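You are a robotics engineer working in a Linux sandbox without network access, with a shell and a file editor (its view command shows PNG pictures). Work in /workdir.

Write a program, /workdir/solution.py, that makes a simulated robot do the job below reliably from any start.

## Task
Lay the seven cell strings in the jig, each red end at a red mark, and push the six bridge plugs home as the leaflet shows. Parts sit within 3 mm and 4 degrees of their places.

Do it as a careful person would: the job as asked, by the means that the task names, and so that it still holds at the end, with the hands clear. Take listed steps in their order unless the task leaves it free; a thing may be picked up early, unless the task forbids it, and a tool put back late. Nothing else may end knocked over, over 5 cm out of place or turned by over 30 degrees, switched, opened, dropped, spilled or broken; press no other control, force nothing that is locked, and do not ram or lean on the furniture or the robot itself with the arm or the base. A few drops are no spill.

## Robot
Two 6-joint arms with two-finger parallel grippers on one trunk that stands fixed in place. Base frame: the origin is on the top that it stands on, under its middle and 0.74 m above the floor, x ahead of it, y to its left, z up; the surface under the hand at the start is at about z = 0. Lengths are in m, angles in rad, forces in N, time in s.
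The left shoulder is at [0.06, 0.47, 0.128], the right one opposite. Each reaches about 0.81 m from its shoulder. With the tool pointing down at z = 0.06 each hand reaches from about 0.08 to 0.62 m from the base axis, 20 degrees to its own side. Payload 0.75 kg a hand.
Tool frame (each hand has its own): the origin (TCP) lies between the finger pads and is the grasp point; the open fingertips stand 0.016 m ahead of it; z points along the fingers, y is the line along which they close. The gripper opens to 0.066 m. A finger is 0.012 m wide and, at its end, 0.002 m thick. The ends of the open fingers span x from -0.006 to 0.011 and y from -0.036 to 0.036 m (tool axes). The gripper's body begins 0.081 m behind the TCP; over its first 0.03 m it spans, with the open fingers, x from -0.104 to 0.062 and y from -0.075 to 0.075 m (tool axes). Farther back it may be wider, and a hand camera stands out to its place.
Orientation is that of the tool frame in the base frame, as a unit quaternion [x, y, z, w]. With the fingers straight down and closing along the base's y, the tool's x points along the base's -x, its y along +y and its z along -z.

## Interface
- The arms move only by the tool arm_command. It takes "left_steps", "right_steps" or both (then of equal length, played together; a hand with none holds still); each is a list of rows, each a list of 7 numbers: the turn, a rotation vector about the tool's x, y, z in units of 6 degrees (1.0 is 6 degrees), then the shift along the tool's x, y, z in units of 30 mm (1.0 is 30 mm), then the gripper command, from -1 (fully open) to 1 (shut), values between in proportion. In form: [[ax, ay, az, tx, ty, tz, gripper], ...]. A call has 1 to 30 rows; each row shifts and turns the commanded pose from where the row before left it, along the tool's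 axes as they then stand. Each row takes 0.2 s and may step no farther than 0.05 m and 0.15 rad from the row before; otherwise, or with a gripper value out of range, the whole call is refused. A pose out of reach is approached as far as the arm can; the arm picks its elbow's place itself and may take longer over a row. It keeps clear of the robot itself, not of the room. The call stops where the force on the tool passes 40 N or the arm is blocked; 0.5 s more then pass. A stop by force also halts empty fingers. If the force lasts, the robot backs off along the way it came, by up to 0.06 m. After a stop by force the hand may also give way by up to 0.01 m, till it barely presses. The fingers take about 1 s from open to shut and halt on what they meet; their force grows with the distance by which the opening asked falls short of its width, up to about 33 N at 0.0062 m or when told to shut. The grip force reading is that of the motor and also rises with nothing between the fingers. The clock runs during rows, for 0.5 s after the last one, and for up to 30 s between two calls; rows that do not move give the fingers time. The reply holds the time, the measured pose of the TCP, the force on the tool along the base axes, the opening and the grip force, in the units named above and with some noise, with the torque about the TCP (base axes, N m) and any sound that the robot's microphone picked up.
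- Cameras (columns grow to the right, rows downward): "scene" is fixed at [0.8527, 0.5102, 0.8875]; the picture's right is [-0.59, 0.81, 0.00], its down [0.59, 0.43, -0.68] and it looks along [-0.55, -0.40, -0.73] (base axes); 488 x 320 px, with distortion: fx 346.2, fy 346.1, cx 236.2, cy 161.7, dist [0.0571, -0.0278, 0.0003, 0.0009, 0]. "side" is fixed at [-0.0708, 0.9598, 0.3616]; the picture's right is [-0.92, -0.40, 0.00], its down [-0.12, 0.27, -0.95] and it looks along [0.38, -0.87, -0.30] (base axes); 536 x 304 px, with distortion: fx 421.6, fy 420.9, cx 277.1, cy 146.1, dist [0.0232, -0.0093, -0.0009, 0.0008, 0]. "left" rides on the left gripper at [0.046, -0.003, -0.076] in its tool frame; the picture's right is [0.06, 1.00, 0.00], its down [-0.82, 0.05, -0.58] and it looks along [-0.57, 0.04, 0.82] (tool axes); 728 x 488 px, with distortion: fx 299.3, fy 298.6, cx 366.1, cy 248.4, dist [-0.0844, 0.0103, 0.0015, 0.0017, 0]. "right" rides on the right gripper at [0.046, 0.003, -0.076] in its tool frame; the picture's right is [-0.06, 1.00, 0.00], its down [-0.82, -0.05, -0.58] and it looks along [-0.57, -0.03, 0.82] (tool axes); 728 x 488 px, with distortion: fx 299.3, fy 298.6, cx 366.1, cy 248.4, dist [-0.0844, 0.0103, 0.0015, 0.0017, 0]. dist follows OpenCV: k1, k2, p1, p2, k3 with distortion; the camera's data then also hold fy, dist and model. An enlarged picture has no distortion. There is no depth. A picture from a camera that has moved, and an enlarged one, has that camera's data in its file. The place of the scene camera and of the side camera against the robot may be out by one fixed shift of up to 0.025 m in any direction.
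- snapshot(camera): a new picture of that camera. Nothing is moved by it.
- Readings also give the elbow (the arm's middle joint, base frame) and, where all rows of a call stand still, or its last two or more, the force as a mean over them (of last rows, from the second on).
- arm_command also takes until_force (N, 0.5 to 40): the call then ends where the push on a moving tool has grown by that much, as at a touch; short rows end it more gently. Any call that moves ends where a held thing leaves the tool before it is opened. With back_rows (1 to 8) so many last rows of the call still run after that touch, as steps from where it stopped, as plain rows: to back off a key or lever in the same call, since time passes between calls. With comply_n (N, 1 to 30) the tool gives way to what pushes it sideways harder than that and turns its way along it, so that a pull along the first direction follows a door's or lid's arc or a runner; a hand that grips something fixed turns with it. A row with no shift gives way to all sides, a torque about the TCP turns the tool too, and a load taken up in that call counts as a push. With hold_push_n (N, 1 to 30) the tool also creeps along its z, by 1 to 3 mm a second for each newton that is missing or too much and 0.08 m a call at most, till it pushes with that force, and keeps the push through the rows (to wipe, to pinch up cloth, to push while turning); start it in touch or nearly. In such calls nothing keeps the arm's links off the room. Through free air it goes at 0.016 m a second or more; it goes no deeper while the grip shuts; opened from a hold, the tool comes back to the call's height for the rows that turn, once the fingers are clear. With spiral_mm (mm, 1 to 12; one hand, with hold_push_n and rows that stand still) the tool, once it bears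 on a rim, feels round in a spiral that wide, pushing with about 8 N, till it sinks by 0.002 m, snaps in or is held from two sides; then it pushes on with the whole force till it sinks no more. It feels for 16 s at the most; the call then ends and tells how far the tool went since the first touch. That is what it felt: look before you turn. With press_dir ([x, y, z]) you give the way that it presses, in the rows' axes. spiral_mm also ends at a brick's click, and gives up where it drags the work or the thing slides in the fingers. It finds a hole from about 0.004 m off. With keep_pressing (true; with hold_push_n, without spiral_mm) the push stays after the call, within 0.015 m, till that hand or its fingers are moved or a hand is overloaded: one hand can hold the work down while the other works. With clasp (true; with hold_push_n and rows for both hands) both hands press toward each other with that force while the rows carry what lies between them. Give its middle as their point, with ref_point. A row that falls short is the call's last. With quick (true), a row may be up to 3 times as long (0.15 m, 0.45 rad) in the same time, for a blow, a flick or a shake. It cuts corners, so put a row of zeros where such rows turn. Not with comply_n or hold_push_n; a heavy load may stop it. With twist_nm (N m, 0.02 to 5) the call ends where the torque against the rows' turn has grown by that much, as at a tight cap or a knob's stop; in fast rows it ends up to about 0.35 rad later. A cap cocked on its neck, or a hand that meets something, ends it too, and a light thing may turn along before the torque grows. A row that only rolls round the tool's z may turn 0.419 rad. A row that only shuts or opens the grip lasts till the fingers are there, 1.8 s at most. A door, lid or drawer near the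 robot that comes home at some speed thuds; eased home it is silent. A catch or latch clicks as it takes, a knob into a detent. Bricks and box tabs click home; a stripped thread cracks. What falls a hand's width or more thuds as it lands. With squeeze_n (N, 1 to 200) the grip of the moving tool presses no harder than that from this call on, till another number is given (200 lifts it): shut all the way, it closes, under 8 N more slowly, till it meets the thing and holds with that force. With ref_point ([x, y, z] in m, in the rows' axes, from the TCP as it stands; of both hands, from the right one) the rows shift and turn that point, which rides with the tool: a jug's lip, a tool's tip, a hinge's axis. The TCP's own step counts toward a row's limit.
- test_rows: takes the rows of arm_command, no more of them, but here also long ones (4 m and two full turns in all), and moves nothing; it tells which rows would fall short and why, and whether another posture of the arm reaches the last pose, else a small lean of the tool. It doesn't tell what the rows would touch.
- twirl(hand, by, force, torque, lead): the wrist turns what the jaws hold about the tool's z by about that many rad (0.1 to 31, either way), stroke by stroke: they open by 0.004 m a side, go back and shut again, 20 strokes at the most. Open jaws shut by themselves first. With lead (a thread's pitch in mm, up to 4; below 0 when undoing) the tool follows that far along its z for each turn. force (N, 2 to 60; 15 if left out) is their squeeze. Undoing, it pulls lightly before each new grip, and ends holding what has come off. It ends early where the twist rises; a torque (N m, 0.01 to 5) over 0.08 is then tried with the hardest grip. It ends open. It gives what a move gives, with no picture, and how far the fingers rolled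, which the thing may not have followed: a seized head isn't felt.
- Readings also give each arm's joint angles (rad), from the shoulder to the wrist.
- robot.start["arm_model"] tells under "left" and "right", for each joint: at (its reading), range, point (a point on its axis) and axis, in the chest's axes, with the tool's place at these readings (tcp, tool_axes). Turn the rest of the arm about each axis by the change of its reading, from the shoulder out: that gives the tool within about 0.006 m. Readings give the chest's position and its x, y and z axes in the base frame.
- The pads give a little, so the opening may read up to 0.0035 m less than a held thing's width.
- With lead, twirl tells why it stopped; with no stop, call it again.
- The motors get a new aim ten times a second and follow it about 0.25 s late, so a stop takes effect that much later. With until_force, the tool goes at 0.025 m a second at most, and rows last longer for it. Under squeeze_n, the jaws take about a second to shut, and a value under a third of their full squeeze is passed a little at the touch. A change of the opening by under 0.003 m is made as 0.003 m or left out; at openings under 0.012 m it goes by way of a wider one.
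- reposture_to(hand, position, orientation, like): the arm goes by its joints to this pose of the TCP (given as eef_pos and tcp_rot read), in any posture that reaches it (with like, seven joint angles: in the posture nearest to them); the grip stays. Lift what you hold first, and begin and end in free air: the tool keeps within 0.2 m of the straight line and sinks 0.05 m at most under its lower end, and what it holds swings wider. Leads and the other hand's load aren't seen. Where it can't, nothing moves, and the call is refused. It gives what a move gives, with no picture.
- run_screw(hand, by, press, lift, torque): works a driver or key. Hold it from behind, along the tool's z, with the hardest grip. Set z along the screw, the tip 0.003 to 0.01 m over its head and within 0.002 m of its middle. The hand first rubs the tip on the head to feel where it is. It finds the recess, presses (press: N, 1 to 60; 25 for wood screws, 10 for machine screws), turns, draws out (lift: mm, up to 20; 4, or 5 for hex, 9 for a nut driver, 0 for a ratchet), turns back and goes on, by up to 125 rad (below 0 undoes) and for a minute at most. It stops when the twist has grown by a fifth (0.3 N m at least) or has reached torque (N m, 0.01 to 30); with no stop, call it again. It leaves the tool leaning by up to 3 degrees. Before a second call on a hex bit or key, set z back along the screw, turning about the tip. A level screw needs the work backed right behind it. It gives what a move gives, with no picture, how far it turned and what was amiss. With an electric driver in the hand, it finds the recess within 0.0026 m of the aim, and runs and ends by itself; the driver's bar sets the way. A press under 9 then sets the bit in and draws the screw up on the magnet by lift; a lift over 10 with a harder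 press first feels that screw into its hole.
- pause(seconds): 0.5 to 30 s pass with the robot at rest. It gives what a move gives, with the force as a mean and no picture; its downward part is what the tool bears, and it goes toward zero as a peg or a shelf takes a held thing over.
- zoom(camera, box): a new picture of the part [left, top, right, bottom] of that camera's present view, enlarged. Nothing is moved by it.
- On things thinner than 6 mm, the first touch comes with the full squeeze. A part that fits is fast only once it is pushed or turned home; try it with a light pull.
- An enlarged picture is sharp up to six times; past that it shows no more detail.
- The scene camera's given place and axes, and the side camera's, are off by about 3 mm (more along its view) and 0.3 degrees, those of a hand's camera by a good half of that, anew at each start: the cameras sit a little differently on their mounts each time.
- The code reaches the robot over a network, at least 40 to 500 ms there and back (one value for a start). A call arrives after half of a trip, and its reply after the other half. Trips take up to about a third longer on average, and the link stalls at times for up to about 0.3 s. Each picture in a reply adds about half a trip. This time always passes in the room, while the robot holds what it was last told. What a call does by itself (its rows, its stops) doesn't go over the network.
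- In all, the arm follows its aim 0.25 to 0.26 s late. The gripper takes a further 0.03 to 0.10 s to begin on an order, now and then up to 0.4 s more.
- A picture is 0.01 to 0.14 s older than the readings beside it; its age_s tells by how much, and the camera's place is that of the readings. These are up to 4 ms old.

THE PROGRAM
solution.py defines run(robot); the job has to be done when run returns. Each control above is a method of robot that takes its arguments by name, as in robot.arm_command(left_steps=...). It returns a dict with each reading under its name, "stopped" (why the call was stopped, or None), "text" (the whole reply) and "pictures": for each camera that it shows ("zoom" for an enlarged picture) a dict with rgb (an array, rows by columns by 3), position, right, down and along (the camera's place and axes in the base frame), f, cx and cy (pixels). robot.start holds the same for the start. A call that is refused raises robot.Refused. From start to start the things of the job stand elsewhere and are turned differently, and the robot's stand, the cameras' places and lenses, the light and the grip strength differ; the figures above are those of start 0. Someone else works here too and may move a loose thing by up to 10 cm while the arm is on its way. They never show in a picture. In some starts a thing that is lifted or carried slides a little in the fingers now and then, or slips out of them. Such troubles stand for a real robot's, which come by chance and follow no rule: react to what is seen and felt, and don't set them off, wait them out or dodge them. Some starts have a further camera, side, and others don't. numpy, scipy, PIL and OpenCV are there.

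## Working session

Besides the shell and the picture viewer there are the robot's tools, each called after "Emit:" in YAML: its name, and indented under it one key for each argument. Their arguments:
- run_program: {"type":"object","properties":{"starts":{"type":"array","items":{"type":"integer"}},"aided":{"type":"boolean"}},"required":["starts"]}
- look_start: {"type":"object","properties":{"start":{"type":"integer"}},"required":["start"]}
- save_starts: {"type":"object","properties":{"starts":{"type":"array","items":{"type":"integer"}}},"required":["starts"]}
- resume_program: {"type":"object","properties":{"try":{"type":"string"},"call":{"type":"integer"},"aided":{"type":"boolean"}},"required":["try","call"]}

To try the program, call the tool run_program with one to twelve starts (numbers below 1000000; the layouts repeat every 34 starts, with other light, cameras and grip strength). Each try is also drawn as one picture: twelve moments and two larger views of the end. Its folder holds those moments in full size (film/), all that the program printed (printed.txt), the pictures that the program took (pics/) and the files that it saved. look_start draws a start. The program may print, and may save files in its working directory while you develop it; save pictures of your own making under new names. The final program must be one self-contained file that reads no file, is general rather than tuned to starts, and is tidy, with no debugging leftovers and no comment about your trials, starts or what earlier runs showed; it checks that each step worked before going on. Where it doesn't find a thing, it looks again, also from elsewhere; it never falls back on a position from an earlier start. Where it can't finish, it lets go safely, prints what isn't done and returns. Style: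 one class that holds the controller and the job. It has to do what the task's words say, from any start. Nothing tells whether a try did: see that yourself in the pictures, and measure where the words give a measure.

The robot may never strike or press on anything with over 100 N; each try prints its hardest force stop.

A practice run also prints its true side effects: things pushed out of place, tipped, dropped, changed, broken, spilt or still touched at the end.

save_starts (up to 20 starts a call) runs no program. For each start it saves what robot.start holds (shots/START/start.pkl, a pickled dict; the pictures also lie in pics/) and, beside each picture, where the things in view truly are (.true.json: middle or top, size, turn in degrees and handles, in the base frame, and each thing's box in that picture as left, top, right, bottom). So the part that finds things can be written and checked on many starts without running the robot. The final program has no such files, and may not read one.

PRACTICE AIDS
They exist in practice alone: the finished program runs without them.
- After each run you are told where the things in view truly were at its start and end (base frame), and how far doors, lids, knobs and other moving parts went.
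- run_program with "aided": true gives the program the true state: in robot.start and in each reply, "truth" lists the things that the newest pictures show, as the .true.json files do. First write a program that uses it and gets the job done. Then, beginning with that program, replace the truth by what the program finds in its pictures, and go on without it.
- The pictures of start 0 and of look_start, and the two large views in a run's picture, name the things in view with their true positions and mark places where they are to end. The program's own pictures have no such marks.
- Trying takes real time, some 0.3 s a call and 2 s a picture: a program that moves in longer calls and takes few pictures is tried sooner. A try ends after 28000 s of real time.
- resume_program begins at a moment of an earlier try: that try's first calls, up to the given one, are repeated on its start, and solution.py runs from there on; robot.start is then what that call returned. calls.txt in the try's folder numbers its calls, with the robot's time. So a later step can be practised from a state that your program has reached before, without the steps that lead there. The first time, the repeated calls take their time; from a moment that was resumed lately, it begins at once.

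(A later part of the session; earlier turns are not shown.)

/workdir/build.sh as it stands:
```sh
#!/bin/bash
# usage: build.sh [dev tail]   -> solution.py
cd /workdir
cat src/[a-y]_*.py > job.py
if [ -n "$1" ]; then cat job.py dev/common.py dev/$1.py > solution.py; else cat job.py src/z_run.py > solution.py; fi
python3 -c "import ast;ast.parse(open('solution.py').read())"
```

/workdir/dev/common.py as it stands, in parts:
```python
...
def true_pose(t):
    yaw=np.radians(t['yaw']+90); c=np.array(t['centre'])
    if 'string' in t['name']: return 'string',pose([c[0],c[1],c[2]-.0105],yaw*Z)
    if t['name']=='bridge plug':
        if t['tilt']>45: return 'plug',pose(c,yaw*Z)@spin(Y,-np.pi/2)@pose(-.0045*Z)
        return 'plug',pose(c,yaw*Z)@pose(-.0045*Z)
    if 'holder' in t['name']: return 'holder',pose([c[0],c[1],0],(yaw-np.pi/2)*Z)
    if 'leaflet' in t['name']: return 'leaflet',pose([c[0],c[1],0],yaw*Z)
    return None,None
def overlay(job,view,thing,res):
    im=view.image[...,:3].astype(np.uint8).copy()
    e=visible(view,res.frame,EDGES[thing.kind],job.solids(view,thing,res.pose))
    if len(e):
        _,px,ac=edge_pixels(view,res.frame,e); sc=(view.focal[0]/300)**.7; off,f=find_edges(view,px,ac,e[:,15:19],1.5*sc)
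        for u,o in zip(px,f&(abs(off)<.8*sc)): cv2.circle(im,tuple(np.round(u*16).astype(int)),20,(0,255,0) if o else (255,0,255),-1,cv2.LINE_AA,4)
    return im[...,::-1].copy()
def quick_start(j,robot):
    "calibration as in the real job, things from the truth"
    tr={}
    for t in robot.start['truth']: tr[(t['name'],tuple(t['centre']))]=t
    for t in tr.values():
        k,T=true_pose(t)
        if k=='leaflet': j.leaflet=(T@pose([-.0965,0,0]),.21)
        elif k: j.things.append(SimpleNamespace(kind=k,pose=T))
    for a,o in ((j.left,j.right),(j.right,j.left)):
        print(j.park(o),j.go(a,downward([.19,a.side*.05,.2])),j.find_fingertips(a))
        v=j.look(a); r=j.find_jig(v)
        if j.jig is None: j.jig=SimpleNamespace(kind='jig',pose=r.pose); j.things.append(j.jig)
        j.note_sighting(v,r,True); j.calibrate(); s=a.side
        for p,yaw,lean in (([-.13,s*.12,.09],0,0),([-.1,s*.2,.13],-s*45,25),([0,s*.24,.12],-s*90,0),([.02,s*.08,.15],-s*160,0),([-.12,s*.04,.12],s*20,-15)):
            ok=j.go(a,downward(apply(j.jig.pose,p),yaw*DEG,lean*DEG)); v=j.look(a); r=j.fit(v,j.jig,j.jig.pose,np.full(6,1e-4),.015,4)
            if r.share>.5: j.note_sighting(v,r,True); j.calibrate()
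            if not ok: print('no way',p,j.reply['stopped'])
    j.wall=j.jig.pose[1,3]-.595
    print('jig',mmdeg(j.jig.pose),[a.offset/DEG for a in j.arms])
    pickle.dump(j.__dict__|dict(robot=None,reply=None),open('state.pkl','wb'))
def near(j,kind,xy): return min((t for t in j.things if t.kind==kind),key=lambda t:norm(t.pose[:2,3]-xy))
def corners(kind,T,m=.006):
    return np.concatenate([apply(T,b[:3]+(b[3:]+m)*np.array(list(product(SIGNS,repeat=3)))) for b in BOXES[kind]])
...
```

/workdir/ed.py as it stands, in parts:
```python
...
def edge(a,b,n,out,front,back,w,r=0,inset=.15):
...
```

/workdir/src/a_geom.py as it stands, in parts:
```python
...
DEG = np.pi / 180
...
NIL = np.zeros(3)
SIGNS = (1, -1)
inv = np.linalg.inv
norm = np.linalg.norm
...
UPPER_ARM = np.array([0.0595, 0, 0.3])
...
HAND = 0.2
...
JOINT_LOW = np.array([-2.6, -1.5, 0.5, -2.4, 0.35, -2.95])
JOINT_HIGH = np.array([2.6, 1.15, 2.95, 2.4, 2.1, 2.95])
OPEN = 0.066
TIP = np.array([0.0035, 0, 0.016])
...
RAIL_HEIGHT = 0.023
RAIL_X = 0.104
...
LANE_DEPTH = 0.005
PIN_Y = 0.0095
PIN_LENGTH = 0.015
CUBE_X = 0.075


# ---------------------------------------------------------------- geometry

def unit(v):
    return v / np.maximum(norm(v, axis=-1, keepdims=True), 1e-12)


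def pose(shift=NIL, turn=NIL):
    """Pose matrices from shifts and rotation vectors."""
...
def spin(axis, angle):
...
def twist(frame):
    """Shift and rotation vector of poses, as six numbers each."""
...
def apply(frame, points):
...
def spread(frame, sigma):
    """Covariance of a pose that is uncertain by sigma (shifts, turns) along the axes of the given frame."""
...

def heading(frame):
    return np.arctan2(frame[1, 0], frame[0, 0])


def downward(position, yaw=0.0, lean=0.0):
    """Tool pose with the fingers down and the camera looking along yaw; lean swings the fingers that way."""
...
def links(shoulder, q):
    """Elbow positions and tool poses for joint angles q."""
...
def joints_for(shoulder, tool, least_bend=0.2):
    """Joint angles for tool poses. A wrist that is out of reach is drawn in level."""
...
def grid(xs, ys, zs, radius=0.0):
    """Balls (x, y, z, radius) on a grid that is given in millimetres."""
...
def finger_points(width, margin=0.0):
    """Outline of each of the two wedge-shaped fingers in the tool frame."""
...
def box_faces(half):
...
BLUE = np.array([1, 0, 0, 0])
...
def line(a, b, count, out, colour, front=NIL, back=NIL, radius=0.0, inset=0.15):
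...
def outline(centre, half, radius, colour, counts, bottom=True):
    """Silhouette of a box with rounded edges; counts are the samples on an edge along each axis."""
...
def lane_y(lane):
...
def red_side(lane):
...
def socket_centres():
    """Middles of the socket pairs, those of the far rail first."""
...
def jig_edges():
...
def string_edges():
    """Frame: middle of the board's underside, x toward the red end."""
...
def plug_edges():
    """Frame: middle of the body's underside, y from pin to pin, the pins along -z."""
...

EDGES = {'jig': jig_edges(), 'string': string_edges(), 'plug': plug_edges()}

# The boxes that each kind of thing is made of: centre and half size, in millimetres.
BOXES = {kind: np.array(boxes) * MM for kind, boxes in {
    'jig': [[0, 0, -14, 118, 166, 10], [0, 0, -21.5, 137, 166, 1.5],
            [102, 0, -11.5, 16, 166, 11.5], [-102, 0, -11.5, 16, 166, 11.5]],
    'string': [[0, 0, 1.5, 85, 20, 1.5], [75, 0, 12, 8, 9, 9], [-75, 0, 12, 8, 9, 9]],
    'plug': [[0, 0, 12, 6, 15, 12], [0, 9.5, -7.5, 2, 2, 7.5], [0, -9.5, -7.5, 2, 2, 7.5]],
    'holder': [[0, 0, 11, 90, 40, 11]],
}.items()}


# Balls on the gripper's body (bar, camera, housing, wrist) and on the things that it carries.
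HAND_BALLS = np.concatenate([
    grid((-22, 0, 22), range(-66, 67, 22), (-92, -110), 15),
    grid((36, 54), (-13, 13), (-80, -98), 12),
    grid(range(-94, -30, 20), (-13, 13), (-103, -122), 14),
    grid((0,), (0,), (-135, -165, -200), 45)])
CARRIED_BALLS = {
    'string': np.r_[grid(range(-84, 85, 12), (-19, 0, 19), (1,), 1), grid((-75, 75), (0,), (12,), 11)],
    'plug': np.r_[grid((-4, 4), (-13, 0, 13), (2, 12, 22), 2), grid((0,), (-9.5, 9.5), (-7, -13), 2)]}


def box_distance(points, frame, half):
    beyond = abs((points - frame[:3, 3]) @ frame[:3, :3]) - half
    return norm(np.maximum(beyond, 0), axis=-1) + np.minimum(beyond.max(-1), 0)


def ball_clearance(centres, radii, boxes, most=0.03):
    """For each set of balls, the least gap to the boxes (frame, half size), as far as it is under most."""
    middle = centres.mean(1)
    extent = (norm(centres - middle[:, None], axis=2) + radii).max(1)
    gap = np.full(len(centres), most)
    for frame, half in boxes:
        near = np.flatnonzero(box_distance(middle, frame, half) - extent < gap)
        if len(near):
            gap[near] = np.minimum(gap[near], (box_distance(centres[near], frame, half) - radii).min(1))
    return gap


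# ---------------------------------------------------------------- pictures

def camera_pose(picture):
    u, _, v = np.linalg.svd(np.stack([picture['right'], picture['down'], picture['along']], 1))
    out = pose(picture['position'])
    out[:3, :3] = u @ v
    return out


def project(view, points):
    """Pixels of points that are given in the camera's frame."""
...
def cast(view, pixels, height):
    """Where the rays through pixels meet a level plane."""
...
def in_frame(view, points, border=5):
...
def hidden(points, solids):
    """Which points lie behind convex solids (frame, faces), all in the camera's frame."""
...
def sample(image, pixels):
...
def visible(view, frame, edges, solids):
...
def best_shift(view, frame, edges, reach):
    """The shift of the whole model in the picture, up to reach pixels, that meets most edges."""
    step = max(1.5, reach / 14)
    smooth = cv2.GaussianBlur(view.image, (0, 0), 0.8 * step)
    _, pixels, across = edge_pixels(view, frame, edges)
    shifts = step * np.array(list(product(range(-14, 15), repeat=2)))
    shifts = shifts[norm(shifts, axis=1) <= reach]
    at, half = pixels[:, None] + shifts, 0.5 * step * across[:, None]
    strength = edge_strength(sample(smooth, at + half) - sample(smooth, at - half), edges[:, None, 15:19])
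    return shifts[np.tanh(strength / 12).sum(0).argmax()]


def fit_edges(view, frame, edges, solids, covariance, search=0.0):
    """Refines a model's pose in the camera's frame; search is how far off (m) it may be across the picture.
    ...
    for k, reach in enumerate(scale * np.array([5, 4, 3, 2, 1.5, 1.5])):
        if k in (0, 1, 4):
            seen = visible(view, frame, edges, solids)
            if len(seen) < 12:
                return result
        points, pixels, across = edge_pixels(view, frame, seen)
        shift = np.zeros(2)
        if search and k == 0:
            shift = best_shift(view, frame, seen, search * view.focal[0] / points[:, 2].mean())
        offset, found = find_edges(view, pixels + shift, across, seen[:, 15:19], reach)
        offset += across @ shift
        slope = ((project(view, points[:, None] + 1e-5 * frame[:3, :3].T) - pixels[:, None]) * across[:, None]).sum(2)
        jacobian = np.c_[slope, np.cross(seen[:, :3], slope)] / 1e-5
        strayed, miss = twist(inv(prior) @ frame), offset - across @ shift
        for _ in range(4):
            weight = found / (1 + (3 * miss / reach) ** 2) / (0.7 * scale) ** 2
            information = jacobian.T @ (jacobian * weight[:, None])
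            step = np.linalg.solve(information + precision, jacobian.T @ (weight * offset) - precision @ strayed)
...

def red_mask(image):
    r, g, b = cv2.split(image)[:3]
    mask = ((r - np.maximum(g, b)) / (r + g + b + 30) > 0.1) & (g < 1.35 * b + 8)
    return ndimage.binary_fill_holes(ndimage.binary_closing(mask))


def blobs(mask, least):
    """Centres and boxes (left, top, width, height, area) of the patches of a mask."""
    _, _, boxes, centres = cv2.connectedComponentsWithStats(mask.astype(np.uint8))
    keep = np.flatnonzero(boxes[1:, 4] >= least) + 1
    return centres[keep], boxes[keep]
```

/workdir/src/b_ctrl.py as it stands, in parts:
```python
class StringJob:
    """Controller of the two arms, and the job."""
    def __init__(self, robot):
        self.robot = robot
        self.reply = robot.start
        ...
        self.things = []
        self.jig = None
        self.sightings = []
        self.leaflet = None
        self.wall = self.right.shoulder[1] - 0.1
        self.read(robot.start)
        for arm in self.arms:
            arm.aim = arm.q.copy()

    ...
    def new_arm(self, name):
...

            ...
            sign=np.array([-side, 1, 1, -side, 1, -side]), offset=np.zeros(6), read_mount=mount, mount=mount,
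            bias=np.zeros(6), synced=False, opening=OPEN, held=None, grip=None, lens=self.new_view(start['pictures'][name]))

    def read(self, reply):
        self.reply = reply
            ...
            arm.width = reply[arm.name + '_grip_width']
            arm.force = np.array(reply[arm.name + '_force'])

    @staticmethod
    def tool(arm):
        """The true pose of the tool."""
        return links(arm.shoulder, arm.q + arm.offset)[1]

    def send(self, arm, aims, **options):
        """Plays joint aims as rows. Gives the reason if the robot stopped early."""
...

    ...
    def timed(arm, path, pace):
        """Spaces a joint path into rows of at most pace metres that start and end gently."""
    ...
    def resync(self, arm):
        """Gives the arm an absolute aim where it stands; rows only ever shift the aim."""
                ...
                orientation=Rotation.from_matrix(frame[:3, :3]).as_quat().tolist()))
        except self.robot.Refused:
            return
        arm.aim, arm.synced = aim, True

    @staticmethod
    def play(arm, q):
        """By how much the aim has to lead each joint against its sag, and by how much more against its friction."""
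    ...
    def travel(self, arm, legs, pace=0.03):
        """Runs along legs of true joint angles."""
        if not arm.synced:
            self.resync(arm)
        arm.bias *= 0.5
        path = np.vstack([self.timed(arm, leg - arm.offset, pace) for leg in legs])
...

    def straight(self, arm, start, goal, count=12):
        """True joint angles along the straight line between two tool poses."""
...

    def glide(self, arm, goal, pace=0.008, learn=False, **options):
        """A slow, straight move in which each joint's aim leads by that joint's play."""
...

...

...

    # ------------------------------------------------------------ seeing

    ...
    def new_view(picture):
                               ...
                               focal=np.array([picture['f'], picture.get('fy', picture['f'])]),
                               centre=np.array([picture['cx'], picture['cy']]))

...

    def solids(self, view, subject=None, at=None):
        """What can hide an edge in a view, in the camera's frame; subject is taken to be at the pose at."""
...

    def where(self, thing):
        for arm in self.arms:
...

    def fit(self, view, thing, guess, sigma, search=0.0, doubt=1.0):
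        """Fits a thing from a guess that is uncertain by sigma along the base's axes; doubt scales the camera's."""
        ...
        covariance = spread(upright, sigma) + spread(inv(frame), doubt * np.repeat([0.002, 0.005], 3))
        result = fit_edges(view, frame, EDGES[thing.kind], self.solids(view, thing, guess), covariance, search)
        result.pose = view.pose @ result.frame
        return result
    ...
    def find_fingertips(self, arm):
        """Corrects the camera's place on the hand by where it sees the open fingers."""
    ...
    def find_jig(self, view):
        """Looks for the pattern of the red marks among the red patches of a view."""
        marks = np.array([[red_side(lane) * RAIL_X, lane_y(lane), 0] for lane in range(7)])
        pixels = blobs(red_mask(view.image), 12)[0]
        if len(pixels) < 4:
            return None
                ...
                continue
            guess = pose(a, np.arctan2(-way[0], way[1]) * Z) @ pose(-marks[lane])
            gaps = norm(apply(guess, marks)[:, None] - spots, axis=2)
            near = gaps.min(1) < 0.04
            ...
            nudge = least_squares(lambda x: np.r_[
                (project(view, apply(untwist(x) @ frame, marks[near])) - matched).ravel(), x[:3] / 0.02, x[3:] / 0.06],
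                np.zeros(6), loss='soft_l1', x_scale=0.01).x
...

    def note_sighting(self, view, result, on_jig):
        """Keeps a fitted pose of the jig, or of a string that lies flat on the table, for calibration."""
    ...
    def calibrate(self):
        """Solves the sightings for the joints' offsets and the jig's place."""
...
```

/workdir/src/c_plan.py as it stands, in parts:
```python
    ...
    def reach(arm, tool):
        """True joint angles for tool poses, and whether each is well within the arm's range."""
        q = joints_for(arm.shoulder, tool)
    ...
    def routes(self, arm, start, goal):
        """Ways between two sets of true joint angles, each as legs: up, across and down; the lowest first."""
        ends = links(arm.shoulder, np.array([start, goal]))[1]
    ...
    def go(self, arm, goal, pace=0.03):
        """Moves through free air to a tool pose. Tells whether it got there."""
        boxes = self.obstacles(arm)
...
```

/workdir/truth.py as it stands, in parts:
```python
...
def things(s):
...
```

```bash
cd /workdir && python3 - <<'EOF'
s=open('src/a_geom.py').read()
s=s.replace('''PIN_LENGTH = 0.015
CUBE_X = 0.075
''','''CUBE_X = 0.075

# The parts: how many there are, how wide they are where the fingers take them, and the plug's depths.
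COUNT = {'string': 7, 'plug': 6}
WIDTH = {'string': 0.018, 'plug': 0.03}
PIN_LENGTH = 0.015
LOOSE = 0.0035
HOVER = 0.035
''')
s=s.replace('''def heading(frame):''','''def raised(frame, height):
    return pose(height * Z) @ frame


def heading(frame):''')
s=s.replace('''EDGES = {'jig': jig_edges(), 'string': string_edges(), 'plug': plug_edges()}
''','''def leaflet_edges():
    """Frame: middle of the sheet's foot, z up the sheet."""
    corners = np.array([[0, -0.21, 0], [0, 0.21, 0], [0, 0.21, 0.297], [0, -0.21, 0.297]])
    return np.array([row for a, b, out in zip(corners, np.roll(corners, -1, 0), (-Z, Y, Z, -Y))
                     for row in line(a, b, 24, out, -BLUE, inset=0.03)])


EDGES = {'jig': jig_edges(), 'string': string_edges(), 'plug': plug_edges(), 'leaflet': leaflet_edges(),
         'holder': np.array(outline(0.012 * Z, (0.09, 0.04, 0.01), 0.0005, -BLUE, (20, 10, 3)))}
''')
s=s.replace('''    'holder': [[0, 0, 11, 90, 40, 11]],
}.items()}

''','''    'holder': [[0, 0, 11, 90, 40, 11]],
    'leaflet': [[30, 0, 148, 30, 210, 149], [90, 0, 128, 30, 210, 98], [148, 0, 105, 28, 210, 45]],
}.items()}
LEAFLET_LEAN = 0.467

# The ways in which a plug can rest (lying, upright, on its side, on its top), with the height of its body's middle.
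PLUG_RESTS = [(spin(Y, np.pi / 2), 0.006), (pose(), 0.034), (spin(X, np.pi / 2), 0.015), (spin(X, np.pi), 0.012)]
TWINS = {'string': pose()[None], 'plug': spin(Z, np.array([0, np.pi]))}
MARKS = np.array([[red_side(lane) * RAIL_X, lane_y(lane), 0] for lane in range(7)])

# The cells of the map of the table.
CELL = 0.005
CELLS = np.stack(np.meshgrid(np.arange(0, 0.9, CELL), np.arange(-0.8, 0.8, CELL), [0.0], indexing='ij'), -1)[:, :, 0]


def corners(kind, frame, margin=0.0):
    signs = np.array(list(product(SIGNS, repeat=3)))
    return np.concatenate([apply(frame, box[:3] + (box[3:] + margin) * signs) for box in BOXES[kind]])


def string_grasps():
    """Tool poses in the string's frame, each with a cost: at either cube, best with the camera along the string."""
    return [(downward([end * CUBE_X, 0, 0.007], np.pi * ((end > 0) != outward), lean * DEG) @ pose(-TIP),
             abs(lean) / 60 + 0.8 * outward)
            for end, outward, lean in product(SIGNS, (False, True), (0, 12, -12, 25, -25))]


def plug_grasps():
    """Tool poses in the plug's frame, each with a cost: across its width, best where the camera sees the pins."""
    out = []
    for lean in (0, 20, 35, 45, 50, 55, 70, 90, 110, 125, 140, -20, -35, -42, -60, -90, -115):
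        beyond = np.sign(lean) * min(0.0047 - 0.0048 * abs(np.cos(lean * DEG)), 0.003 * abs(np.sin(lean * DEG)))
        for height in (0.011, 0.015) if 0 < lean < 60 else (0.012,):
            out.append((downward([beyond, 0, height], 0, lean * DEG) @ pose(-TIP),
                        min(abs(lean - 30), 40) / 100 + 0.5 * (-60 < lean <= 0) + 0.2 * (height > 0.012)))
    return out


GRASPS = {'string': string_grasps(), 'plug': plug_grasps()}
''')
s=s.replace('''    """The shift of the whole model in the picture, up to reach pixels, that meets most edges."""
    step = max(1.5, reach / 14)
    smooth = cv2.GaussianBlur(view.image, (0, 0), 0.8 * step)
''','''    """The shift of the whole model in the picture, up to reach pixels, that meets most edges, and its score."""
    step = max(2, int(np.ceil(reach / 12)))
    if step not in view.smoothed:
        view.smoothed[step] = cv2.GaussianBlur(view.image, (0, 0), 0.7 * step)
    smooth = view.smoothed[step]
''')
s=s.replace("list(product(range(-14, 15), repeat=2)))","np.mgrid[-12:13, -12:13].reshape(2, -1).T)").replace("step * np.array(np.mgrid[-12:13, -12:13].reshape(2, -1).T)","step * np.mgrid[-12:13, -12:13].reshape(2, -1).T")
s=s.replace('''    return shifts[np.tanh(strength / 12).sum(0).argmax()]''','''    score = np.tanh(strength / 12).sum(0) / (len(edges) + 10)
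    return shifts[score.argmax()], score.max()''')
s=s.replace("points[:, 2].mean())\n","points[:, 2].mean())[0]\n")
s=s.replace('''def red_mask(image):
    r, g, b = cv2.split(image)[:3]
    mask = ((r - np.maximum(g, b)) / (r + g + b + 30) > 0.1) & (g < 1.35 * b + 8)
    return ndimage.binary_fill_holes(ndimage.binary_closing(mask))


def blobs(mask, least):
    """Centres and boxes (left, top, width, height, area) of the patches of a mask."""
    _, _, boxes, centres = cv2.connectedComponentsWithStats(mask.astype(np.uint8))
    keep = np.flatnonzero(boxes[1:, 4] >= least) + 1
    return centres[keep], boxes[keep]
''','''def colours(pixels):
    """Which pixels are red, yellow, teal (the table) and white, and how blue each is."""
    r, g, b, yellowness = np.moveaxis(pixels, -1, 0)
    total = r + g + b + 30
    return SimpleNamespace(
        red=((r - np.maximum(g, b)) / total > 0.1) & (g < 1.35 * b + 8), yellow=yellowness > 55,
        teal=((g - r) / total > 0.055) & ((b - g) / total < 0.04), blue=(b - g) / total,
        white=(abs(g - r) / total < 0.04) & (abs(b - g) / total < 0.06) & (total > 280))


def patch_middles(mask):
    """The innermost pixels of the patches of a mask and their distances from the border, the widest first."""
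    depth = ndimage.gaussian_filter(ndimage.distance_transform_edt(
        ndimage.binary_fill_holes(ndimage.binary_closing(mask))), 1.5)
    rows, columns = np.nonzero((depth == ndimage.maximum_filter(depth, 9)) & (depth > 1.2))
    order = np.argsort(-depth[rows, columns])
    return np.c_[columns, rows][order].astype(float), depth[rows, columns][order]
''')
open('src/a_geom.py','w').write(s)

s=open('src/b_ctrl.py').read()
s=s.replace('''        self.leaflet = None
        self.wall = self.right.shoulder[1] - 0.1
''','''        self.teal, self.white = np.zeros((2,) + CELLS.shape[:2], bool)
        self.wall = self.right.shoulder[1] - 0.1
''')
s=s.replace('''bias=np.zeros(6), synced=False, opening=OPEN, held=None, grip=None, lens=self.new_view(start['pictures'][name]))''','''bias=np.zeros(6), opening=OPEN, held=None, grip=None, lens=self.new_view(start['pictures'][name]))''')
s=s.replace('''            arm.force = np.array(reply[arm.name + '_force'])
''','''            arm.force = np.array(reply[arm.name + '_force'])
            if arm.held and arm.width < 0.004:
                arm.held.pose, arm.held.lost = self.where(arm.held), True
                arm.held = None
''')
a=s.index("    def send(self"); b=s.index("    @staticmethod\n    def timed")
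s=s[:a]+'''    def play_rows(self, arm, steps, **options):
        """Sends steps (shift and turn in the tool's axes) with the arm's present opening."""
        rows = np.c_[steps[:, 3:] / (6 * DEG), steps[:, :3] / 0.03, np.full(len(steps), 1 - 2 * arm.opening / OPEN)]
        self.read(self.robot.arm_command(**{arm.name + '_steps': rows.tolist()}, **options))
        return self.reply

    def send(self, arm, aims):
        """Plays joint aims. Tells whether the robot came to their end."""
        for first in range(0, len(aims), 30):
            part = aims[first:first + 30]
            frames = links(arm.shoulder, np.vstack([arm.aim, part]))[1]
            if self.play_rows(arm, twist(inv(frames[:-1]) @ frames[1:]))['stopped']:
                self.resync(arm)
                return False
            arm.aim = part[-1].copy()
        return True

    def bear(self, arm, force, rows, shift=NIL, **options):
        """Pushes straight down with a force, on the spot or along a level shift. Gives the robot's account."""
        axes = links(arm.shoulder, arm.aim)[1][:3, :3]
        steps = np.tile(np.r_[shift @ axes / rows, NIL], (rows, 1))
        text = self.play_rows(arm, steps, hold_push_n=force, press_dir=(-Z @ axes).tolist(), **options)['text']
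        self.resync(arm)
        return text

'''+s[b:]
s=s.replace('''        except self.robot.Refused:
            return
        arm.aim, arm.synced = aim, True
''','''            arm.aim = aim
        except self.robot.Refused:
            arm.aim = arm.q.copy()
''')
s=s.replace('''        if not arm.synced:
            self.resync(arm)
''','')
a=s.index("    def glide(self"); b=s.index("    # ------------------------------------------------------------ seeing")
s=s[:a]+'''    def glide(self, arm, goal, pace=0.008, least=0.002):
        """A slow, straight move in which each joint's aim leads by that joint's play.

        Joints that would turn by less than least are left alone. What the others fall short by is learnt.
        """
        path = self.timed(arm, self.straight(arm, self.tool(arm), goal) - arm.offset, pace)
        way = path[-1] - arm.q
        moving = abs(way) > least
        sag, friction = self.play(arm, path[-1])
        aims = np.where(moving, path + sag + np.sign(way) * friction, arm.aim)
        if not self.send(arm, np.vstack([aims, aims[-1]])):
            return False
        arm.short = moving * (path[-1] - arm.q)
        return True

    def shift(self, arm, way, pace=0.008):
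        return self.glide(arm, pose(way) @ self.tool(arm), pace)

    def settle(self, arm, goal, tolerance=0.0008, tries=5, point=TIP):
        """Brings the tool to a pose in free air, till a point of it is within the tolerance across the table."""
        for _ in range(tries):
            miss = apply(goal, point) - apply(self.tool(arm), point)
            if norm(miss.reshape(-1, 3) * [1, 1, 0.5], axis=1).max() < tolerance:
                break
            if not self.glide(arm, goal, least=np.array([1, 1.2, 1.5, 3, 3, 3]) * 0.001):
                return False
            arm.bias = (arm.bias + 0.55 * arm.short).clip(-0.02, 0.02)
        return True

    def set_opening(self, arm, opening):
        arm.opening = opening
        return self.send(arm, np.tile(arm.aim, (3, 1)))

'''+s[b:]
s=s.replace("centre=np.array([picture['cx'], picture['cy']]))","centre=np.array([picture['cx'], picture['cy']]), smoothed={})")
a=s.index("    def solids(self"); b=s.index("    def where(self")
s=s[:a]+'''    def solids(self, view, subject=None):
        """What can hide an edge of the subject in a view, apart from itself, in the camera's frame."""
        found = list(view.fingers)
        for thing in self.things:
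            if thing is not subject and not thing.lost:
                frame = inv(view.pose) @ self.where(thing)
                found += [(frame @ pose(box[:3]), box_faces(box[3:] + 0.0005)) for box in BOXES[thing.kind]]
        return found

    def own_solids(self, thing, frame, upright):
        """The thing's own solids; what an upright plug stands in hides its pins."""
        boxes = list(BOXES[thing.kind] - np.repeat([0, 0.0008], 3))
        if thing.kind == 'plug' and upright and not any(arm.held is thing for arm in self.arms):
            boxes.append(np.array([0, 0, -0.0102, 0.02, 0.03, 0.01]))
        return [(frame @ pose(box[:3]), box_faces(box[3:])) for box in boxes]

'''+s[b:]
s=s.replace('''        result = fit_edges(view, frame, EDGES[thing.kind], self.solids(view, thing, guess), covariance, search)
''','''        solids = self.solids(view, thing) + self.own_solids(thing, frame, guess[2, 2] > 0.9)
        result = fit_edges(view, frame, EDGES[thing.kind], solids, covariance, search)
''')
s=s.replace('''        marks = np.array([[red_side(lane) * RAIL_X, lane_y(lane), 0] for lane in range(7)])
        pixels = blobs(red_mask(view.image), 12)[0]
''','''        pixels = patch_middles(colours(view.image).red)[0][:30]
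''').replace("marks[lane]","MARKS[lane]").replace("guess, marks)","guess, MARKS)").replace("marks[near]","MARKS[near]")
a=s.index("    def note_sighting")
s=s[:a]+'''    def calibrate(self, view, result):
        """Adds a sighting of the jig, and solves all sightings for the joints' offsets and the jig's place."""
        def jig_pose(x):
            return pose([x[12], x[13], RAIL_HEIGHT + x[15]], x[14] * Z)

        def misses(x):
            out = [x[:12] / 0.04, x[15:] / 0.002]
            for arm, offset in zip(self.arms, x[:12].reshape(2, 6)):
                own = [s for s in self.sightings if s.arm is arm]
                if own:
                    cameras = links(arm.shoulder, np.array([s.q for s in own]) + offset)[1] @ arm.mount
                    seen = cameras @ np.array([s.frame for s in own])
                    out += [s.weight @ miss for s, miss in zip(own, twist(inv(jig_pose(x)) @ seen))]
            return np.concatenate(out)

        covariance = inv(result.information + 100 * np.eye(6)) + spread(inv(result.frame), np.repeat([0.0006, 0.0015], 3))
        self.sightings.append(SimpleNamespace(arm=view.arm, q=view.q, frame=result.frame,
                                              weight=np.linalg.cholesky(inv(covariance)).T))
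        start = np.r_[self.left.offset, self.right.offset, self.jig.pose[:2, 3], heading(self.jig.pose), 0]
        x = least_squares(misses, start, loss='soft_l1', f_scale=2, x_scale=0.01, max_nfev=15).x
        self.left.offset, self.right.offset = x[:6], x[6:12]
        self.jig.pose = jig_pose(x)

    def learn_arm(self, arm):
        """Views the jig from several sides to calibrate an arm. Gives the views, or None if that failed."""
        self.park(self.other(arm))
        for x, y, z in ((0.19, 0.05, 0.2), (0.25, 0.1, 0.25), (0.16, 0.12, 0.17), (0.28, 0.0, 0.2)):
            self.go(arm, downward([x, arm.side * y, z]))
            self.find_fingertips(arm)
            views = [self.look(arm)]
            result = self.find_jig(views[0])
            if result:
                break
        else:
            return None
        self.jig = self.jig or self.add('jig', result.pose)
        self.calibrate(views[0], result)
        for x, y, z, yaw, lean in ((-0.13, 0.12, 0.09, 0, 0), (-0.1, 0.2, 0.13, -45, 25), (0, 0.24, 0.12, -90, 0),
                                   (0.02, 0.08, 0.15, -160, 0), (-0.12, 0.04, 0.12, 20, -15)):
            self.go(arm, downward(apply(self.jig.pose, [x, arm.side * y, z]), arm.side * yaw * DEG, lean * DEG))
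            views.append(self.look(arm))
            result = self.fit(views[-1], self.jig, self.jig.pose, np.full(6, 1e-4), 0.015, 4)
            if result.share > 0.5:
                self.calibrate(views[-1], result)
        for view in views:
            view.pose = links(arm.shoulder, view.q + arm.offset)[1] @ arm.mount
        return views if sum(s.arm is arm for s in self.sightings) > 2 else None

'''
s=s.replace('''    def read(self, reply):''','''    def other(self, arm):
        return self.left if arm is self.right else self.right

    def read(self, reply):''')
open('src/b_ctrl.py','w').write(s)
EOF
cat > src/c_find.py <<'EOF'
    # ------------------------------------------------------------ finding things

    def add(self, kind, frame):
        """Notes a thing that has been found: the nearest lost one of its kind, or a new one."""
        lost = [thing for thing in self.all(kind) if thing.lost]
        if lost:
            thing = min(lost, key=lambda t: norm(t.pose[:3, 3] - frame[:3, 3]))
        else:
            thing = SimpleNamespace(kind=kind)
            self.things.append(thing)
        thing.pose, thing.lost, thing.goal = frame, False, None
        return thing

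    def all(self, *kinds):
        return [thing for thing in self.things if thing.kind in kinds]

    def missing(self, kind):
        return sum(not thing.lost for thing in self.all(kind)) < COUNT.get(kind, 1)

    def boxes(self, things):
        return [(self.where(thing) @ pose(box[:3]), box[3:]) for thing in things for box in BOXES[thing.kind]]

    def chart(self, view):
        """Enters on the map where a view shows the bare table and where something white."""
        points = apply(inv(view.pose), CELLS)
        seen = in_frame(view, points) & (norm(points, axis=-1) < 3.5 * view.pose[2, 3])
        tint = colours(sample(view.image, project(view, points)))
        self.teal |= ndimage.binary_opening(seen & tint.teal)
        self.white |= seen & tint.white

    def white_patch(self, half, yaws, allowed):
        """The pose of the white rectangle on the map that is best surrounded by bare table."""
        value = np.where(self.teal, -1.0, self.white)
        for frame, size in self.boxes(self.all('jig', 'leaflet')):
            value[box_distance(CELLS + 0.01 * Z, frame, size) < 0.015] = -0.5
        span = int(norm(half) / CELL) + 4
        around = np.moveaxis(np.mgrid[-span:span + 1, -span:span + 1], 0, -1) * CELL
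        best, best_score = None, 0.8
        for yaw in yaws:
            beyond = (abs(around @ spin(Z, yaw)[:2, :2]) - half).max(-1)
            inside, rim = beyond < 0, (beyond >= 0) & (beyond < 0.015)
            score = cv2.filter2D(value, -1, inside / inside.sum() - rim / rim.sum()) * allowed
            if score.max() > best_score:
                best, best_score = pose(CELLS.reshape(-1, 3)[score.argmax()], yaw * Z), score.max()
        return best

    def find_white(self, kind, views):
        """Looks on the map for the leaflet or the holder, and confirms it in the views."""
        ahead = CELLS[..., 0] - self.jig.pose[0, 3]
        if kind == 'leaflet':
            guess = self.white_patch((0.03, 0.21), np.arange(-16, 17, 2) * DEG, (ahead > 0.12) & (ahead < 0.36))
            turn = pose(-0.03 * X, LEAFLET_LEAN * Y)
        else:
            guess = self.white_patch((0.09, 0.04), np.arange(0, 180, 4) * DEG, CELLS[..., 1] > self.wall)
            turn = pose()
        if guess is None:
            return
        thing, frame, count = SimpleNamespace(kind=kind), guess @ turn, 0
        for view in views:
            result = self.fit(view, thing, frame, [0.02, 0.02, 0.001, 0.005, 0.005, 0.08], 0.03)
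            if result.share > 0.55 and result.count > max(count, 35):
                frame, count = result.pose, result.count
        if count:
            self.add(kind, frame)

    def find_wall(self):
        """The wall stands along the table's right edge."""
        bare = self.teal[(CELLS[:, 0, 0] > 0.15) & (CELLS[:, 0, 0] < 0.6)]
        wide = np.flatnonzero(bare.sum(0) > 12)
        self.wall = min(self.wall, CELLS[0, wide[0], 1]) if len(wide) else self.wall

    def identify(self, view, kind, guesses, search):
        """The best fit of a part that is about at one of the guessed poses, or None."""
        thing, others, scores = SimpleNamespace(kind=kind), self.solids(view), []
        for guess in guesses:
            frame = inv(view.pose) @ guess
            seen = visible(view, frame, EDGES[kind], view.fingers + self.own_solids(thing, frame, guess[2, 2] > 0.9))
            scores.append(best_shift(view, frame, seen, search * view.focal[0] / frame[2, 3])[1] if len(seen) else 0)
        best, best_worth = None, 0
        for k in np.argsort(scores)[::-1][:6]:
            result = self.fit(view, thing, guesses[k], [0.01, 0.01, 0.01, 0.06, 0.06, 0.15], search)
            result = self.fit(view, thing, result.pose, [0.004, 0.004, 0.004, 0.04, 0.04, 0.06])
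            worth = result.count - 1.5 * (result.seen - result.count)
            if result.share > 0.65 and result.count > 0.2 * len(EDGES[kind]) and worth > best_worth:
                best, best_worth = result, worth
        return best

    def string_at(self, view, pixel):
        """Fits a string whose red cube is at a pixel, on the table or on top of the jig."""
        cells = grid(range(-138, -12, 9), (-13, 0, 13), (-18,))[:, :3]
        guesses = []
        for level in (0, RAIL_HEIGHT, RAIL_HEIGHT + 0.015):
            frames = pose(cast(view, pixel, level + 0.021)[0], np.outer(np.arange(360) * DEG, Z))
            blue = colours(sample(view.image, project(view, apply(inv(view.pose) @ frames, cells)))).blue
            blue = ndimage.gaussian_filter1d(blue.clip(0, 0.1).mean(1), 2, mode='wrap')
            if blue.max() > 0.03:
                guesses += [frames[(blue.argmax() + k) % 360] @ pose([-CUBE_X, 0, -0.021]) for k in (-3, 0, 3)]
        if guesses:
            view = self.look(view.arm, corners('string', guesses[1], 0.025))
            return self.identify(view, 'string', guesses, 0.012)
        return None

    def plug_at(self, view, pixel):
        """Fits a plug whose body is at a pixel, however it rests."""
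        over_jig = box_distance(cast(view, pixel, RAIL_HEIGHT), self.jig.pose, np.array([0.118, 0.166, 1]))[0] < 0
        guesses = [pose(cast(view, pixel, max(height, over_jig * 0.03))[0], yaw * DEG * Z) @ rest @ pose(-0.012 * Z)
                   for rest, height in PLUG_RESTS for yaw in range(0, 180 if abs(rest[2, 2]) > 0.5 else 360, 15)]
        view = self.look(view.arm, corners('plug', guesses[0], 0.025))
        return self.identify(view, 'plug', guesses, 0.012)

    def discover(self, view):
        """Examines the red and the yellow patches of a view that nothing known accounts for."""
        tint = colours(view.image)
        for kind, mask, examine in (('string', tint.red, self.string_at), ('plug', tint.yellow, self.plug_at)):
            if not self.missing(kind):
                continue
            tried = list(apply(self.jig.pose, MARKS)) if kind == 'string' else []
            for pixel, depth in zip(*patch_middles(mask)):
                spot, foot = cast(view, pixel, RAIL_HEIGHT)[0], cast(view, pixel, -0.005)
                away = norm(spot - view.pose[:3, 3])
                known = [thing for thing in self.all(kind, 'leaflet') if not thing.lost]
                covers = [(inv(view.pose) @ frame, box_faces(half + 0.003)) for frame, half in self.boxes(known)]
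                if (self.missing(kind) and depth * away / view.focal[0] > 0.003 and away < min(0.5, 2.2 * view.pose[2, 3])
                        and all(norm(spot - other) > 0.012 for other in tried)
                        and not hidden(apply(inv(view.pose), foot), covers)[0]):
                    tried.append(spot)
                    result = examine(view, pixel)
                    if result:
                        self.add(kind, result.pose)

    def observe(self, arm):
        """Takes a picture, follows up the loose things near the hand, and looks out for the missing ones."""
        view = self.look(arm)
        self.chart(view)
        for thing in self.all('holder', 'string', 'plug'):
            if thing.lost or any(a.held is thing for a in self.arms) or norm(thing.pose[:3, 3] - view.pose[:3, 3]) > 0.25:
                continue
            result = self.fit(view, thing, thing.pose, [0.004, 0.004, 0.001, 0.02, 0.02, 0.04], 0.005)
            if result.seen < 0.2 * len(EDGES[thing.kind]):
                continue
            if result.share < 0.3:
                thing.lost, thing.goal = True, None
            elif result.share > 0.6 and thing.goal is None:
                thing.pose = result.pose
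        if self.missing('holder'):
            self.find_white('holder', [view])
        self.discover(view)
        return view

    def turn_camera(self, target, distance, side=0):
        """Brings a camera to where it sees a point past the fingers, from the given side if it can."""
        options = []
        for arm in self.arms:
            if arm.held:
                continue
            way = target - arm.shoulder
            tilt, turn = np.array(list(product((12, 25, 40, 55), range(-135, 136, 45)))).T * DEG
            tools = np.array([downward(NIL, np.arctan2(way[1], way[0]) + a, t - 14 * DEG) for t, a in zip(tilt, turn)])
            tools[:, :3, 3] = target - apply(tools @ arm.mount, distance * unit(np.array([[0, -0.38, 1]])))[:, 0]
            q, ok = self.reach(arm, tools)
            ok &= self.body_gap(arm, q, self.obstacles(arm, alone=True)) > 0.02
            ok &= tools[:, 2, 3] > 0.065
            cost = tilt + 0.15 * abs(turn - side) + 2 * norm(way)
            options += [(c, arm, tool) for c, tool in zip(cost[ok], tools[ok])]
        for _, arm, tool in sorted(options, key=lambda option: option[0])[:3]:
            arm.opening = OPEN
            if self.clear_way(arm) and self.go(arm, tool):
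                return arm
        return None

    def survey(self, kinds):
        """Looks over the table, from other sides if need be, until no thing of these kinds is missing."""
        reached = np.min([norm(CELLS - arm.shoulder * [1, 1, 0], axis=-1) for arm in self.arms], 0)
        views = []
        for side, distance in ((0, 0.33), (np.pi / 2, 0.27), (-np.pi / 2, 0.22)):
            unseen = (reached < 0.74) & (reached > 0.1) & (CELLS[..., 0] > 0.08) & (abs(CELLS[..., 1]) < 0.62)
            for frame, half in self.boxes(self.all('leaflet')):
                unseen &= box_distance(CELLS, frame, half) > 0.03
            while any(map(self.missing, kinds)):
                worth = ndimage.uniform_filter(1.0 * unseen, 25) * unseen
                if worth.max() < 0.25:
                    break
                for thing in self.all(*kinds):
                    if thing.lost:
                        worth *= 0.1 + np.exp(-norm(CELLS - thing.pose[:3, 3], axis=-1) / 0.1)
                target = CELLS.reshape(-1, 3)[ndimage.gaussian_filter(worth, 6).__mul__(unseen).argmax()]
                unseen &= norm(CELLS - target, axis=-1) > 0.07
                arm = self.turn_camera(target, distance, side)
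                if arm:
                    views.append(self.observe(arm))
                    self.find_wall()
                    if self.missing('leaflet'):
                        self.find_white('leaflet', views)
                    points = apply(inv(views[-1].pose), CELLS[unseen])
                    unseen[unseen] = ~(in_frame(views[-1], points, 45) & ~hidden(points, views[-1].fingers)
                                       & (points[:, 1] < 0) & (norm(points, axis=1) < 1.45 * views[-1].pose[2, 3]))

EOF
git mv 2>/dev/null; mv src/c_plan.py src/d_plan.py; cat > src/d_plan.py <<'EOF'
    # ------------------------------------------------------------ planning

    def obstacles(self, arm, skip=None, alone=False):
        """Boxes (frame, half size) that the arm has to keep clear of, the table first; alone leaves out the other arm."""
        boxes = [(pose([0.3, 0, -0.5]), np.array([2, 2, 0.5])),
                 (pose([0.3, self.wall - 0.5, 0.5]), np.array([1, 0.5, 1])),
                 (pose(), np.array([0.045, 0.045, 0.05])),
                 (spin(Y, -0.2) @ pose([0, 0, 0.3]), np.array([0.035, 0.03, 0.3]))]
        for each in self.arms:
            boxes += [(pose(each.shoulder * [1, 1, 0], turn * Z), np.array(half))
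                      for turn in (0, np.pi / 4) for half in ([0.075, 0.075, 0.02], [0.05, 0.05, 0.17])]
        if not alone:
            other = self.other(arm)
            elbow, tool = links(other.shoulder, other.q + other.offset)
            boxes.append((tool @ pose([-0.02, 0, -0.1]), np.array([0.09, 0.08, 0.12])))
            boxes += [(pose(p), np.full(3, 0.04)) for p in np.linspace(elbow, apply(tool, -HAND * Z), 5)]
        return boxes + self.boxes([thing for thing in self.things if thing is not arm.held and thing is not skip])

    @staticmethod
    def body_gap(arm, q, boxes):
        """The least gap round the gripper's body and the arm at true joint angles q."""
        elbow, tool = links(arm.shoulder, q)
        corner = arm.shoulder + (spin(Z, q[:, 0]) @ spin(Y, q[:, 1]))[:, :3, 2] * UPPER_ARM[2]
        limbs = np.concatenate([corner[None], np.linspace(elbow, tool[:, :3, 3] - HAND * tool[:, :3, 2], 6)])
        return np.minimum(ball_clearance(apply(tool, HAND_BALLS[:, :3]), HAND_BALLS[:, 3], boxes),
                          ball_clearance(limbs.swapaxes(0, 1), 0.05, boxes))

    @staticmethod
    def finger_gap(tools, opening, boxes):
        return ball_clearance(apply(tools, np.concatenate(finger_points(opening))), 0.0, boxes)

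    @staticmethod
    def load_gap(kind, frames, boxes):
        return ball_clearance(apply(frames, CARRIED_BALLS[kind][:, :3]), CARRIED_BALLS[kind][:, 3], boxes)

    @staticmethod
    def reach(arm, tool):
        """True joint angles for tool poses, and whether each is well within the arm's range."""
        q = joints_for(arm.shoulder, tool)
        return q, ((q > JOINT_LOW) & (q < JOINT_HIGH)).all(-1)

    def room(self, arm, tools, width, boxes):
        """How much room the hand has to come down to each tool pose round a thing, and the opening that gives most."""
        room, opening = np.full(len(tools), -1.0), np.zeros(len(tools))
        rows = np.flatnonzero((tools[:, 2, 2] < -0.5) & (norm(tools[:, :3, 3] - arm.shoulder, axis=1) < 0.8))
        for height in (HOVER, 0):
            if len(rows):
                q, ok = self.reach(arm, raised(tools[rows], height))
                rows, q = rows[ok], q[ok]
        if len(rows):
            body = self.body_gap(arm, q, boxes) - 0.002
            extras = np.array([0.016, 0.011, 0.007] if width else [0])
            slack = np.array([np.minimum(self.finger_gap(tools[rows], width + extra, boxes[1:]), extra / 2 or 0.008)
                              for extra in extras])
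            room[rows], opening[rows] = np.minimum(body, slack.max(0)), width + extras[slack.argmax(0)]
        return room, opening

    def routes(self, arm, start, goal):
        """Ways between two sets of true joint angles, each as legs: up, across and down; the lowest first."""
        ends = links(arm.shoulder, np.array([start, goal]))[1]
        part = np.linspace(0, 1, 25)[:, None]
        swung = links(arm.shoulder, start + part * (goal - start))[1]
        flat = ends[0, :3, 3] + part * (ends[1, :3, 3] - ends[0, :3, 3])
        bowed = flat + np.sin(np.pi * part) * [0.06, 0, 0]
        for height, track in product((0, 0.075, 0.1, 0.13, 0.17, 0.22, 0.28), (flat, swung[:, :3, 3], bowed)):
            across = swung.copy()
            across[:, :2, 3] = track[:, :2]
            across[:, 2, 3] = np.maximum(flat[:, 2], height)
            legs = [self.straight(arm, ends[0], across[0], 8), joints_for(arm.shoulder, across),
                    self.straight(arm, across[-1], ends[1], 8)]
            path = np.vstack(legs)
            if abs(np.diff(path, axis=0)).max() < 0.6 and ((path > JOINT_LOW - 0.3) & (path < JOINT_HIGH + 0.08)).all():
                yield [leg for leg in legs if abs(leg[-1] - leg[0]).max() > 0.002]

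    def go(self, arm, goal):
        """Moves through free air to a tool pose. Tells whether it got there."""
        boxes = self.obstacles(arm)
        best, best_slack = None, -0.012
        for legs in self.routes(arm, arm.q + arm.offset, joints_for(arm.shoulder, goal)):
            if not legs:
                return True
            path = np.vstack([self.timed(arm, leg, 0.012) for leg in legs])
            tools = links(arm.shoulder, path)[1]
            gap = np.minimum(self.body_gap(arm, path, boxes), self.finger_gap(tools, max(arm.opening, arm.width), boxes))
            if arm.held:
                gap = np.minimum(gap, self.load_gap(arm.held.kind, tools @ arm.grip, boxes))
            steps = np.r_[0, np.cumsum(abs(np.diff(path, axis=0)).max(1))]
            wanted = np.minimum(0.016, np.minimum(gap[0] + 0.04 * steps, gap[-1] + 0.04 * (steps[-1] - steps)) - 0.002)
            slack = (gap - wanted).min()
            if slack > best_slack:
                best, best_slack = legs, slack
            if slack >= 0:
                break
        return best is not None and self.travel(arm, best)

    def park(self, arm):
        spot = downward([0.33, arm.side * 0.43, 0.19])
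        return norm(self.tool(arm)[:3, 3] - spot[:3, 3]) < 0.03 or self.go(arm, spot)

    def clear_way(self, arm):
        """Takes the other arm out of this one's way."""
        other = self.other(arm)
        return other.side * self.tool(other)[1, 3] > 0.36 or self.park(other)

    def free_spots(self, kind):
        """Poses in which a part can be laid down on the bare table."""
        boxes = self.obstacles(self.left, alone=True)[1:]
        bare = ndimage.binary_erosion(ndimage.binary_fill_holes(ndimage.binary_closing(self.teal, iterations=6)),
                                      iterations=8)
        places = CELLS[::9, ::9][bare[::9, ::9]]
        rest = pose() if kind == 'string' else raised(PLUG_RESTS[0][0] @ pose(-0.012 * Z), 0.006)
        spots = (pose(places[:, None], np.outer(np.arange(8) * np.pi / 4, Z)) @ rest).reshape(-1, 4, 4)
        return spots[self.load_gap(kind, spots, boxes) > 0.025]

    def hop_costs(self, kind, frames, holds, skip=None):
        """For each pose of a part and each hold (arm, grasp, cost): what it costs to take or leave the part there,
        and the pose that goes with that cost, among those which look alike."""
        twins = frames[:, None] @ TWINS[kind]
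        costs = np.zeros(twins.shape[:2] + (len(holds),))
        for arm in self.arms:
            own = [k for k, hold in enumerate(holds) if hold.arm is arm]
            tools = twins[:, :, None] @ np.array([holds[k].grasp for k in own])
            room = self.room(arm, tools.reshape(-1, 4, 4), WIDTH[kind], self.obstacles(arm, skip, alone=True))[0]
            cost = np.where(room > 0.002, 0.004 / room.clip(0.002) - 0.5, np.inf)
            costs[:, :, own] = cost.reshape(tools.shape[:3])
        return costs.min(1), twins[np.arange(len(frames))[:, None], costs.argmin(1)]

    def plan(self, goal, things):
        """The first hop of the cheapest way to bring one of the things to a goal, or None.

        A hop is one pick and one put with one arm. Where no single hop will do, the part is passed on by way of the
        table or of a free socket.
        """
        kind = goal.kind
        holds = [SimpleNamespace(arm=arm, grasp=grasp, cost=cost) for arm in self.arms for grasp, cost in GRASPS[kind]]
        holds += [SimpleNamespace(arm=arm, grasp=inv(arm.grip), cost=0.0) for arm in self.arms if arm.held]
        hold_cost = np.array([hold.cost for hold in holds])
        picks = []
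        for thing in things:
            costs, frames = self.hop_costs(kind, self.where(thing)[None], holds, thing)
            if any(arm.held for arm in self.arms):
                costs[0, :-1], costs[0, -1] = np.inf, 0
            wrong_side = kind == 'string' and (thing.pose[1, 3] > self.jig.pose[1, 3]) != (goal.place[1, 3] > -0.01)
            picks.append((thing, costs[0] + hold_cost + 1.0 * wrong_side, frames[0]))
        stops = [goal]
        for relayed in (False, True):
            if relayed:
                stops += [other for other in self.goals if other.kind == kind == 'plug' and other is not goal
                          and self.occupant(other) is None]
            frames = np.array([self.jig.pose @ stop.place @ pose(LOOSE * (kind == 'plug') * Z) for stop in stops])
            if relayed:
                frames = np.concatenate([frames, self.free_spots(kind)])
            costs, twins = self.hop_costs(kind, frames, holds, things[0] if len(things) == 1 else None)
            detour = 1.5 + 2 * norm(frames[:, :3, 3] - frames[0, :3, 3], axis=1) + (np.arange(len(frames)) < len(stops))
            onward = np.r_[0, np.full(len(frames) - 1, np.inf)]
            for _ in range(3 * relayed):
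                by_hold = (costs + onward[:, None]).min(0) + hold_cost
                onward[1:] = (costs + by_hold)[1:, :2 * len(GRASPS[kind])].min(1) + detour[1:]
            totals = costs + onward[:, None]
            thing, cost, taken = min(picks, key=lambda pick: (pick[1] + totals).min())
            stop, hold = np.unravel_index((cost + totals).argmin(), totals.shape)
            if cost[hold] + totals[stop, hold] < (np.inf if relayed else 3):
                return SimpleNamespace(thing=thing, arm=holds[hold].arm, grasp=holds[hold].grasp, source=taken[hold],
                                       target=twins[stop, hold], stop=stops[stop] if stop < len(stops) else None,
                                       cost=cost[hold] + totals[stop, hold])
        return None

EOF
cat > src/e_work.py <<'EOF'
    # ------------------------------------------------------------ the job

    def set_goals(self):
        """The places of the parts in the jig's frame, in the leaflet's order."""
        self.goals = [SimpleNamespace(kind='string', name=f'the string of lane {lane + 1}',
                                      place=pose([0, lane_y(lane), -LANE_DEPTH], np.pi * (red_side(lane) < 0) * Z))
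                      for lane in (0, 2, 4, 6, 1, 3, 5)]
        self.goals += [SimpleNamespace(kind='plug', name=f'bridge plug {k + 1}', place=pose(centre))
                       for k, centre in enumerate(socket_centres())]

    def occupant(self, goal):
        """The part that lies about at a goal, if there is one."""
        for thing in self.all(goal.kind):
            there = inv(self.jig.pose @ goal.place) @ thing.pose
            if not thing.lost and not any(arm.held is thing for arm in self.arms) and norm(there[:3, 3]) < 0.02:
                return thing
        return None

    def prepare(self):
        """Calibrates the arms and finds everything on the table. Tells whether the work can begin."""
        for arm in self.arms:
            self.resync(arm)
        views = []
        for arm in self.arms:
            own = self.learn_arm(arm)
            if not own:
                return False
            views += own
        for view in views:
            self.chart(view)
        self.find_wall()
        self.find_white('leaflet', views)
        self.survey(('leaflet', 'holder', 'string', 'plug'))
        return True
EOF
sed -i 's/        self.sightings = \[\]/        self.sightings = []\n        self.set_goals()/' src/b_ctrl.py
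python3 - <<'EOF'
s=open('/workdir/dev/common.py').read()
a=s.index('def quick_start'); b=s.index('def near(')
s=s[:a]+s[b:]
a=s.index('def corners('); b=s.index('_n=[0]')
s=s[:a]+s[b:]
s=s.replace("job.solids(view,thing,res.pose)","job.solids(view,thing)+job.own_solids(thing,res.frame,res.pose[2,2]>.9)")
s=s.replace("pose([c[0],c[1],0],(yaw-np.pi/2)*Z)","pose([c[0],c[1],0],(yaw-np.pi/2)*Z)")
s=s.replace("return 'leaflet',pose([c[0],c[1],0],yaw*Z)","return 'leaflet',pose([c[0],c[1],0],yaw*Z)@pose(-.0965*X,LEAFLET_LEAN*Y)")
open('/workdir/dev/common.py','w').write(s)
EOF
cat > dev/s1.py <<'EOF'
def run(robot):
    j=StringJob(robot); np.set_printoptions(precision=1); t0=time.process_time(); V=[]
    look=j.look
    def logged(arm,around=None):
        v=look(arm,around); V.append(v); return v
    j.look=logged
    try: ok=j.prepare()
    finally:
        out=[]
        for v in V:
            w=SimpleNamespace(**v.__dict__); w.image=v.image[...,:3].astype(np.uint8); w.arm=v.arm.name; w.smoothed={}; out.append(w)
        del j.look
        pickle.dump((j.__dict__|dict(robot=None,reply=None),out,robot.start.get('truth')),open('state.pkl','wb'))
    print(ok,'cpu',round(time.process_time()-t0),'pics',len(V),{k:len(j.all(k)) for k in BOXES},'lost',sum(t.lost for t in j.things),'wall',round(j.wall-j.jig.pose[1,3],3))
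EOF
./build.sh s1
```

```text
(no output)
```

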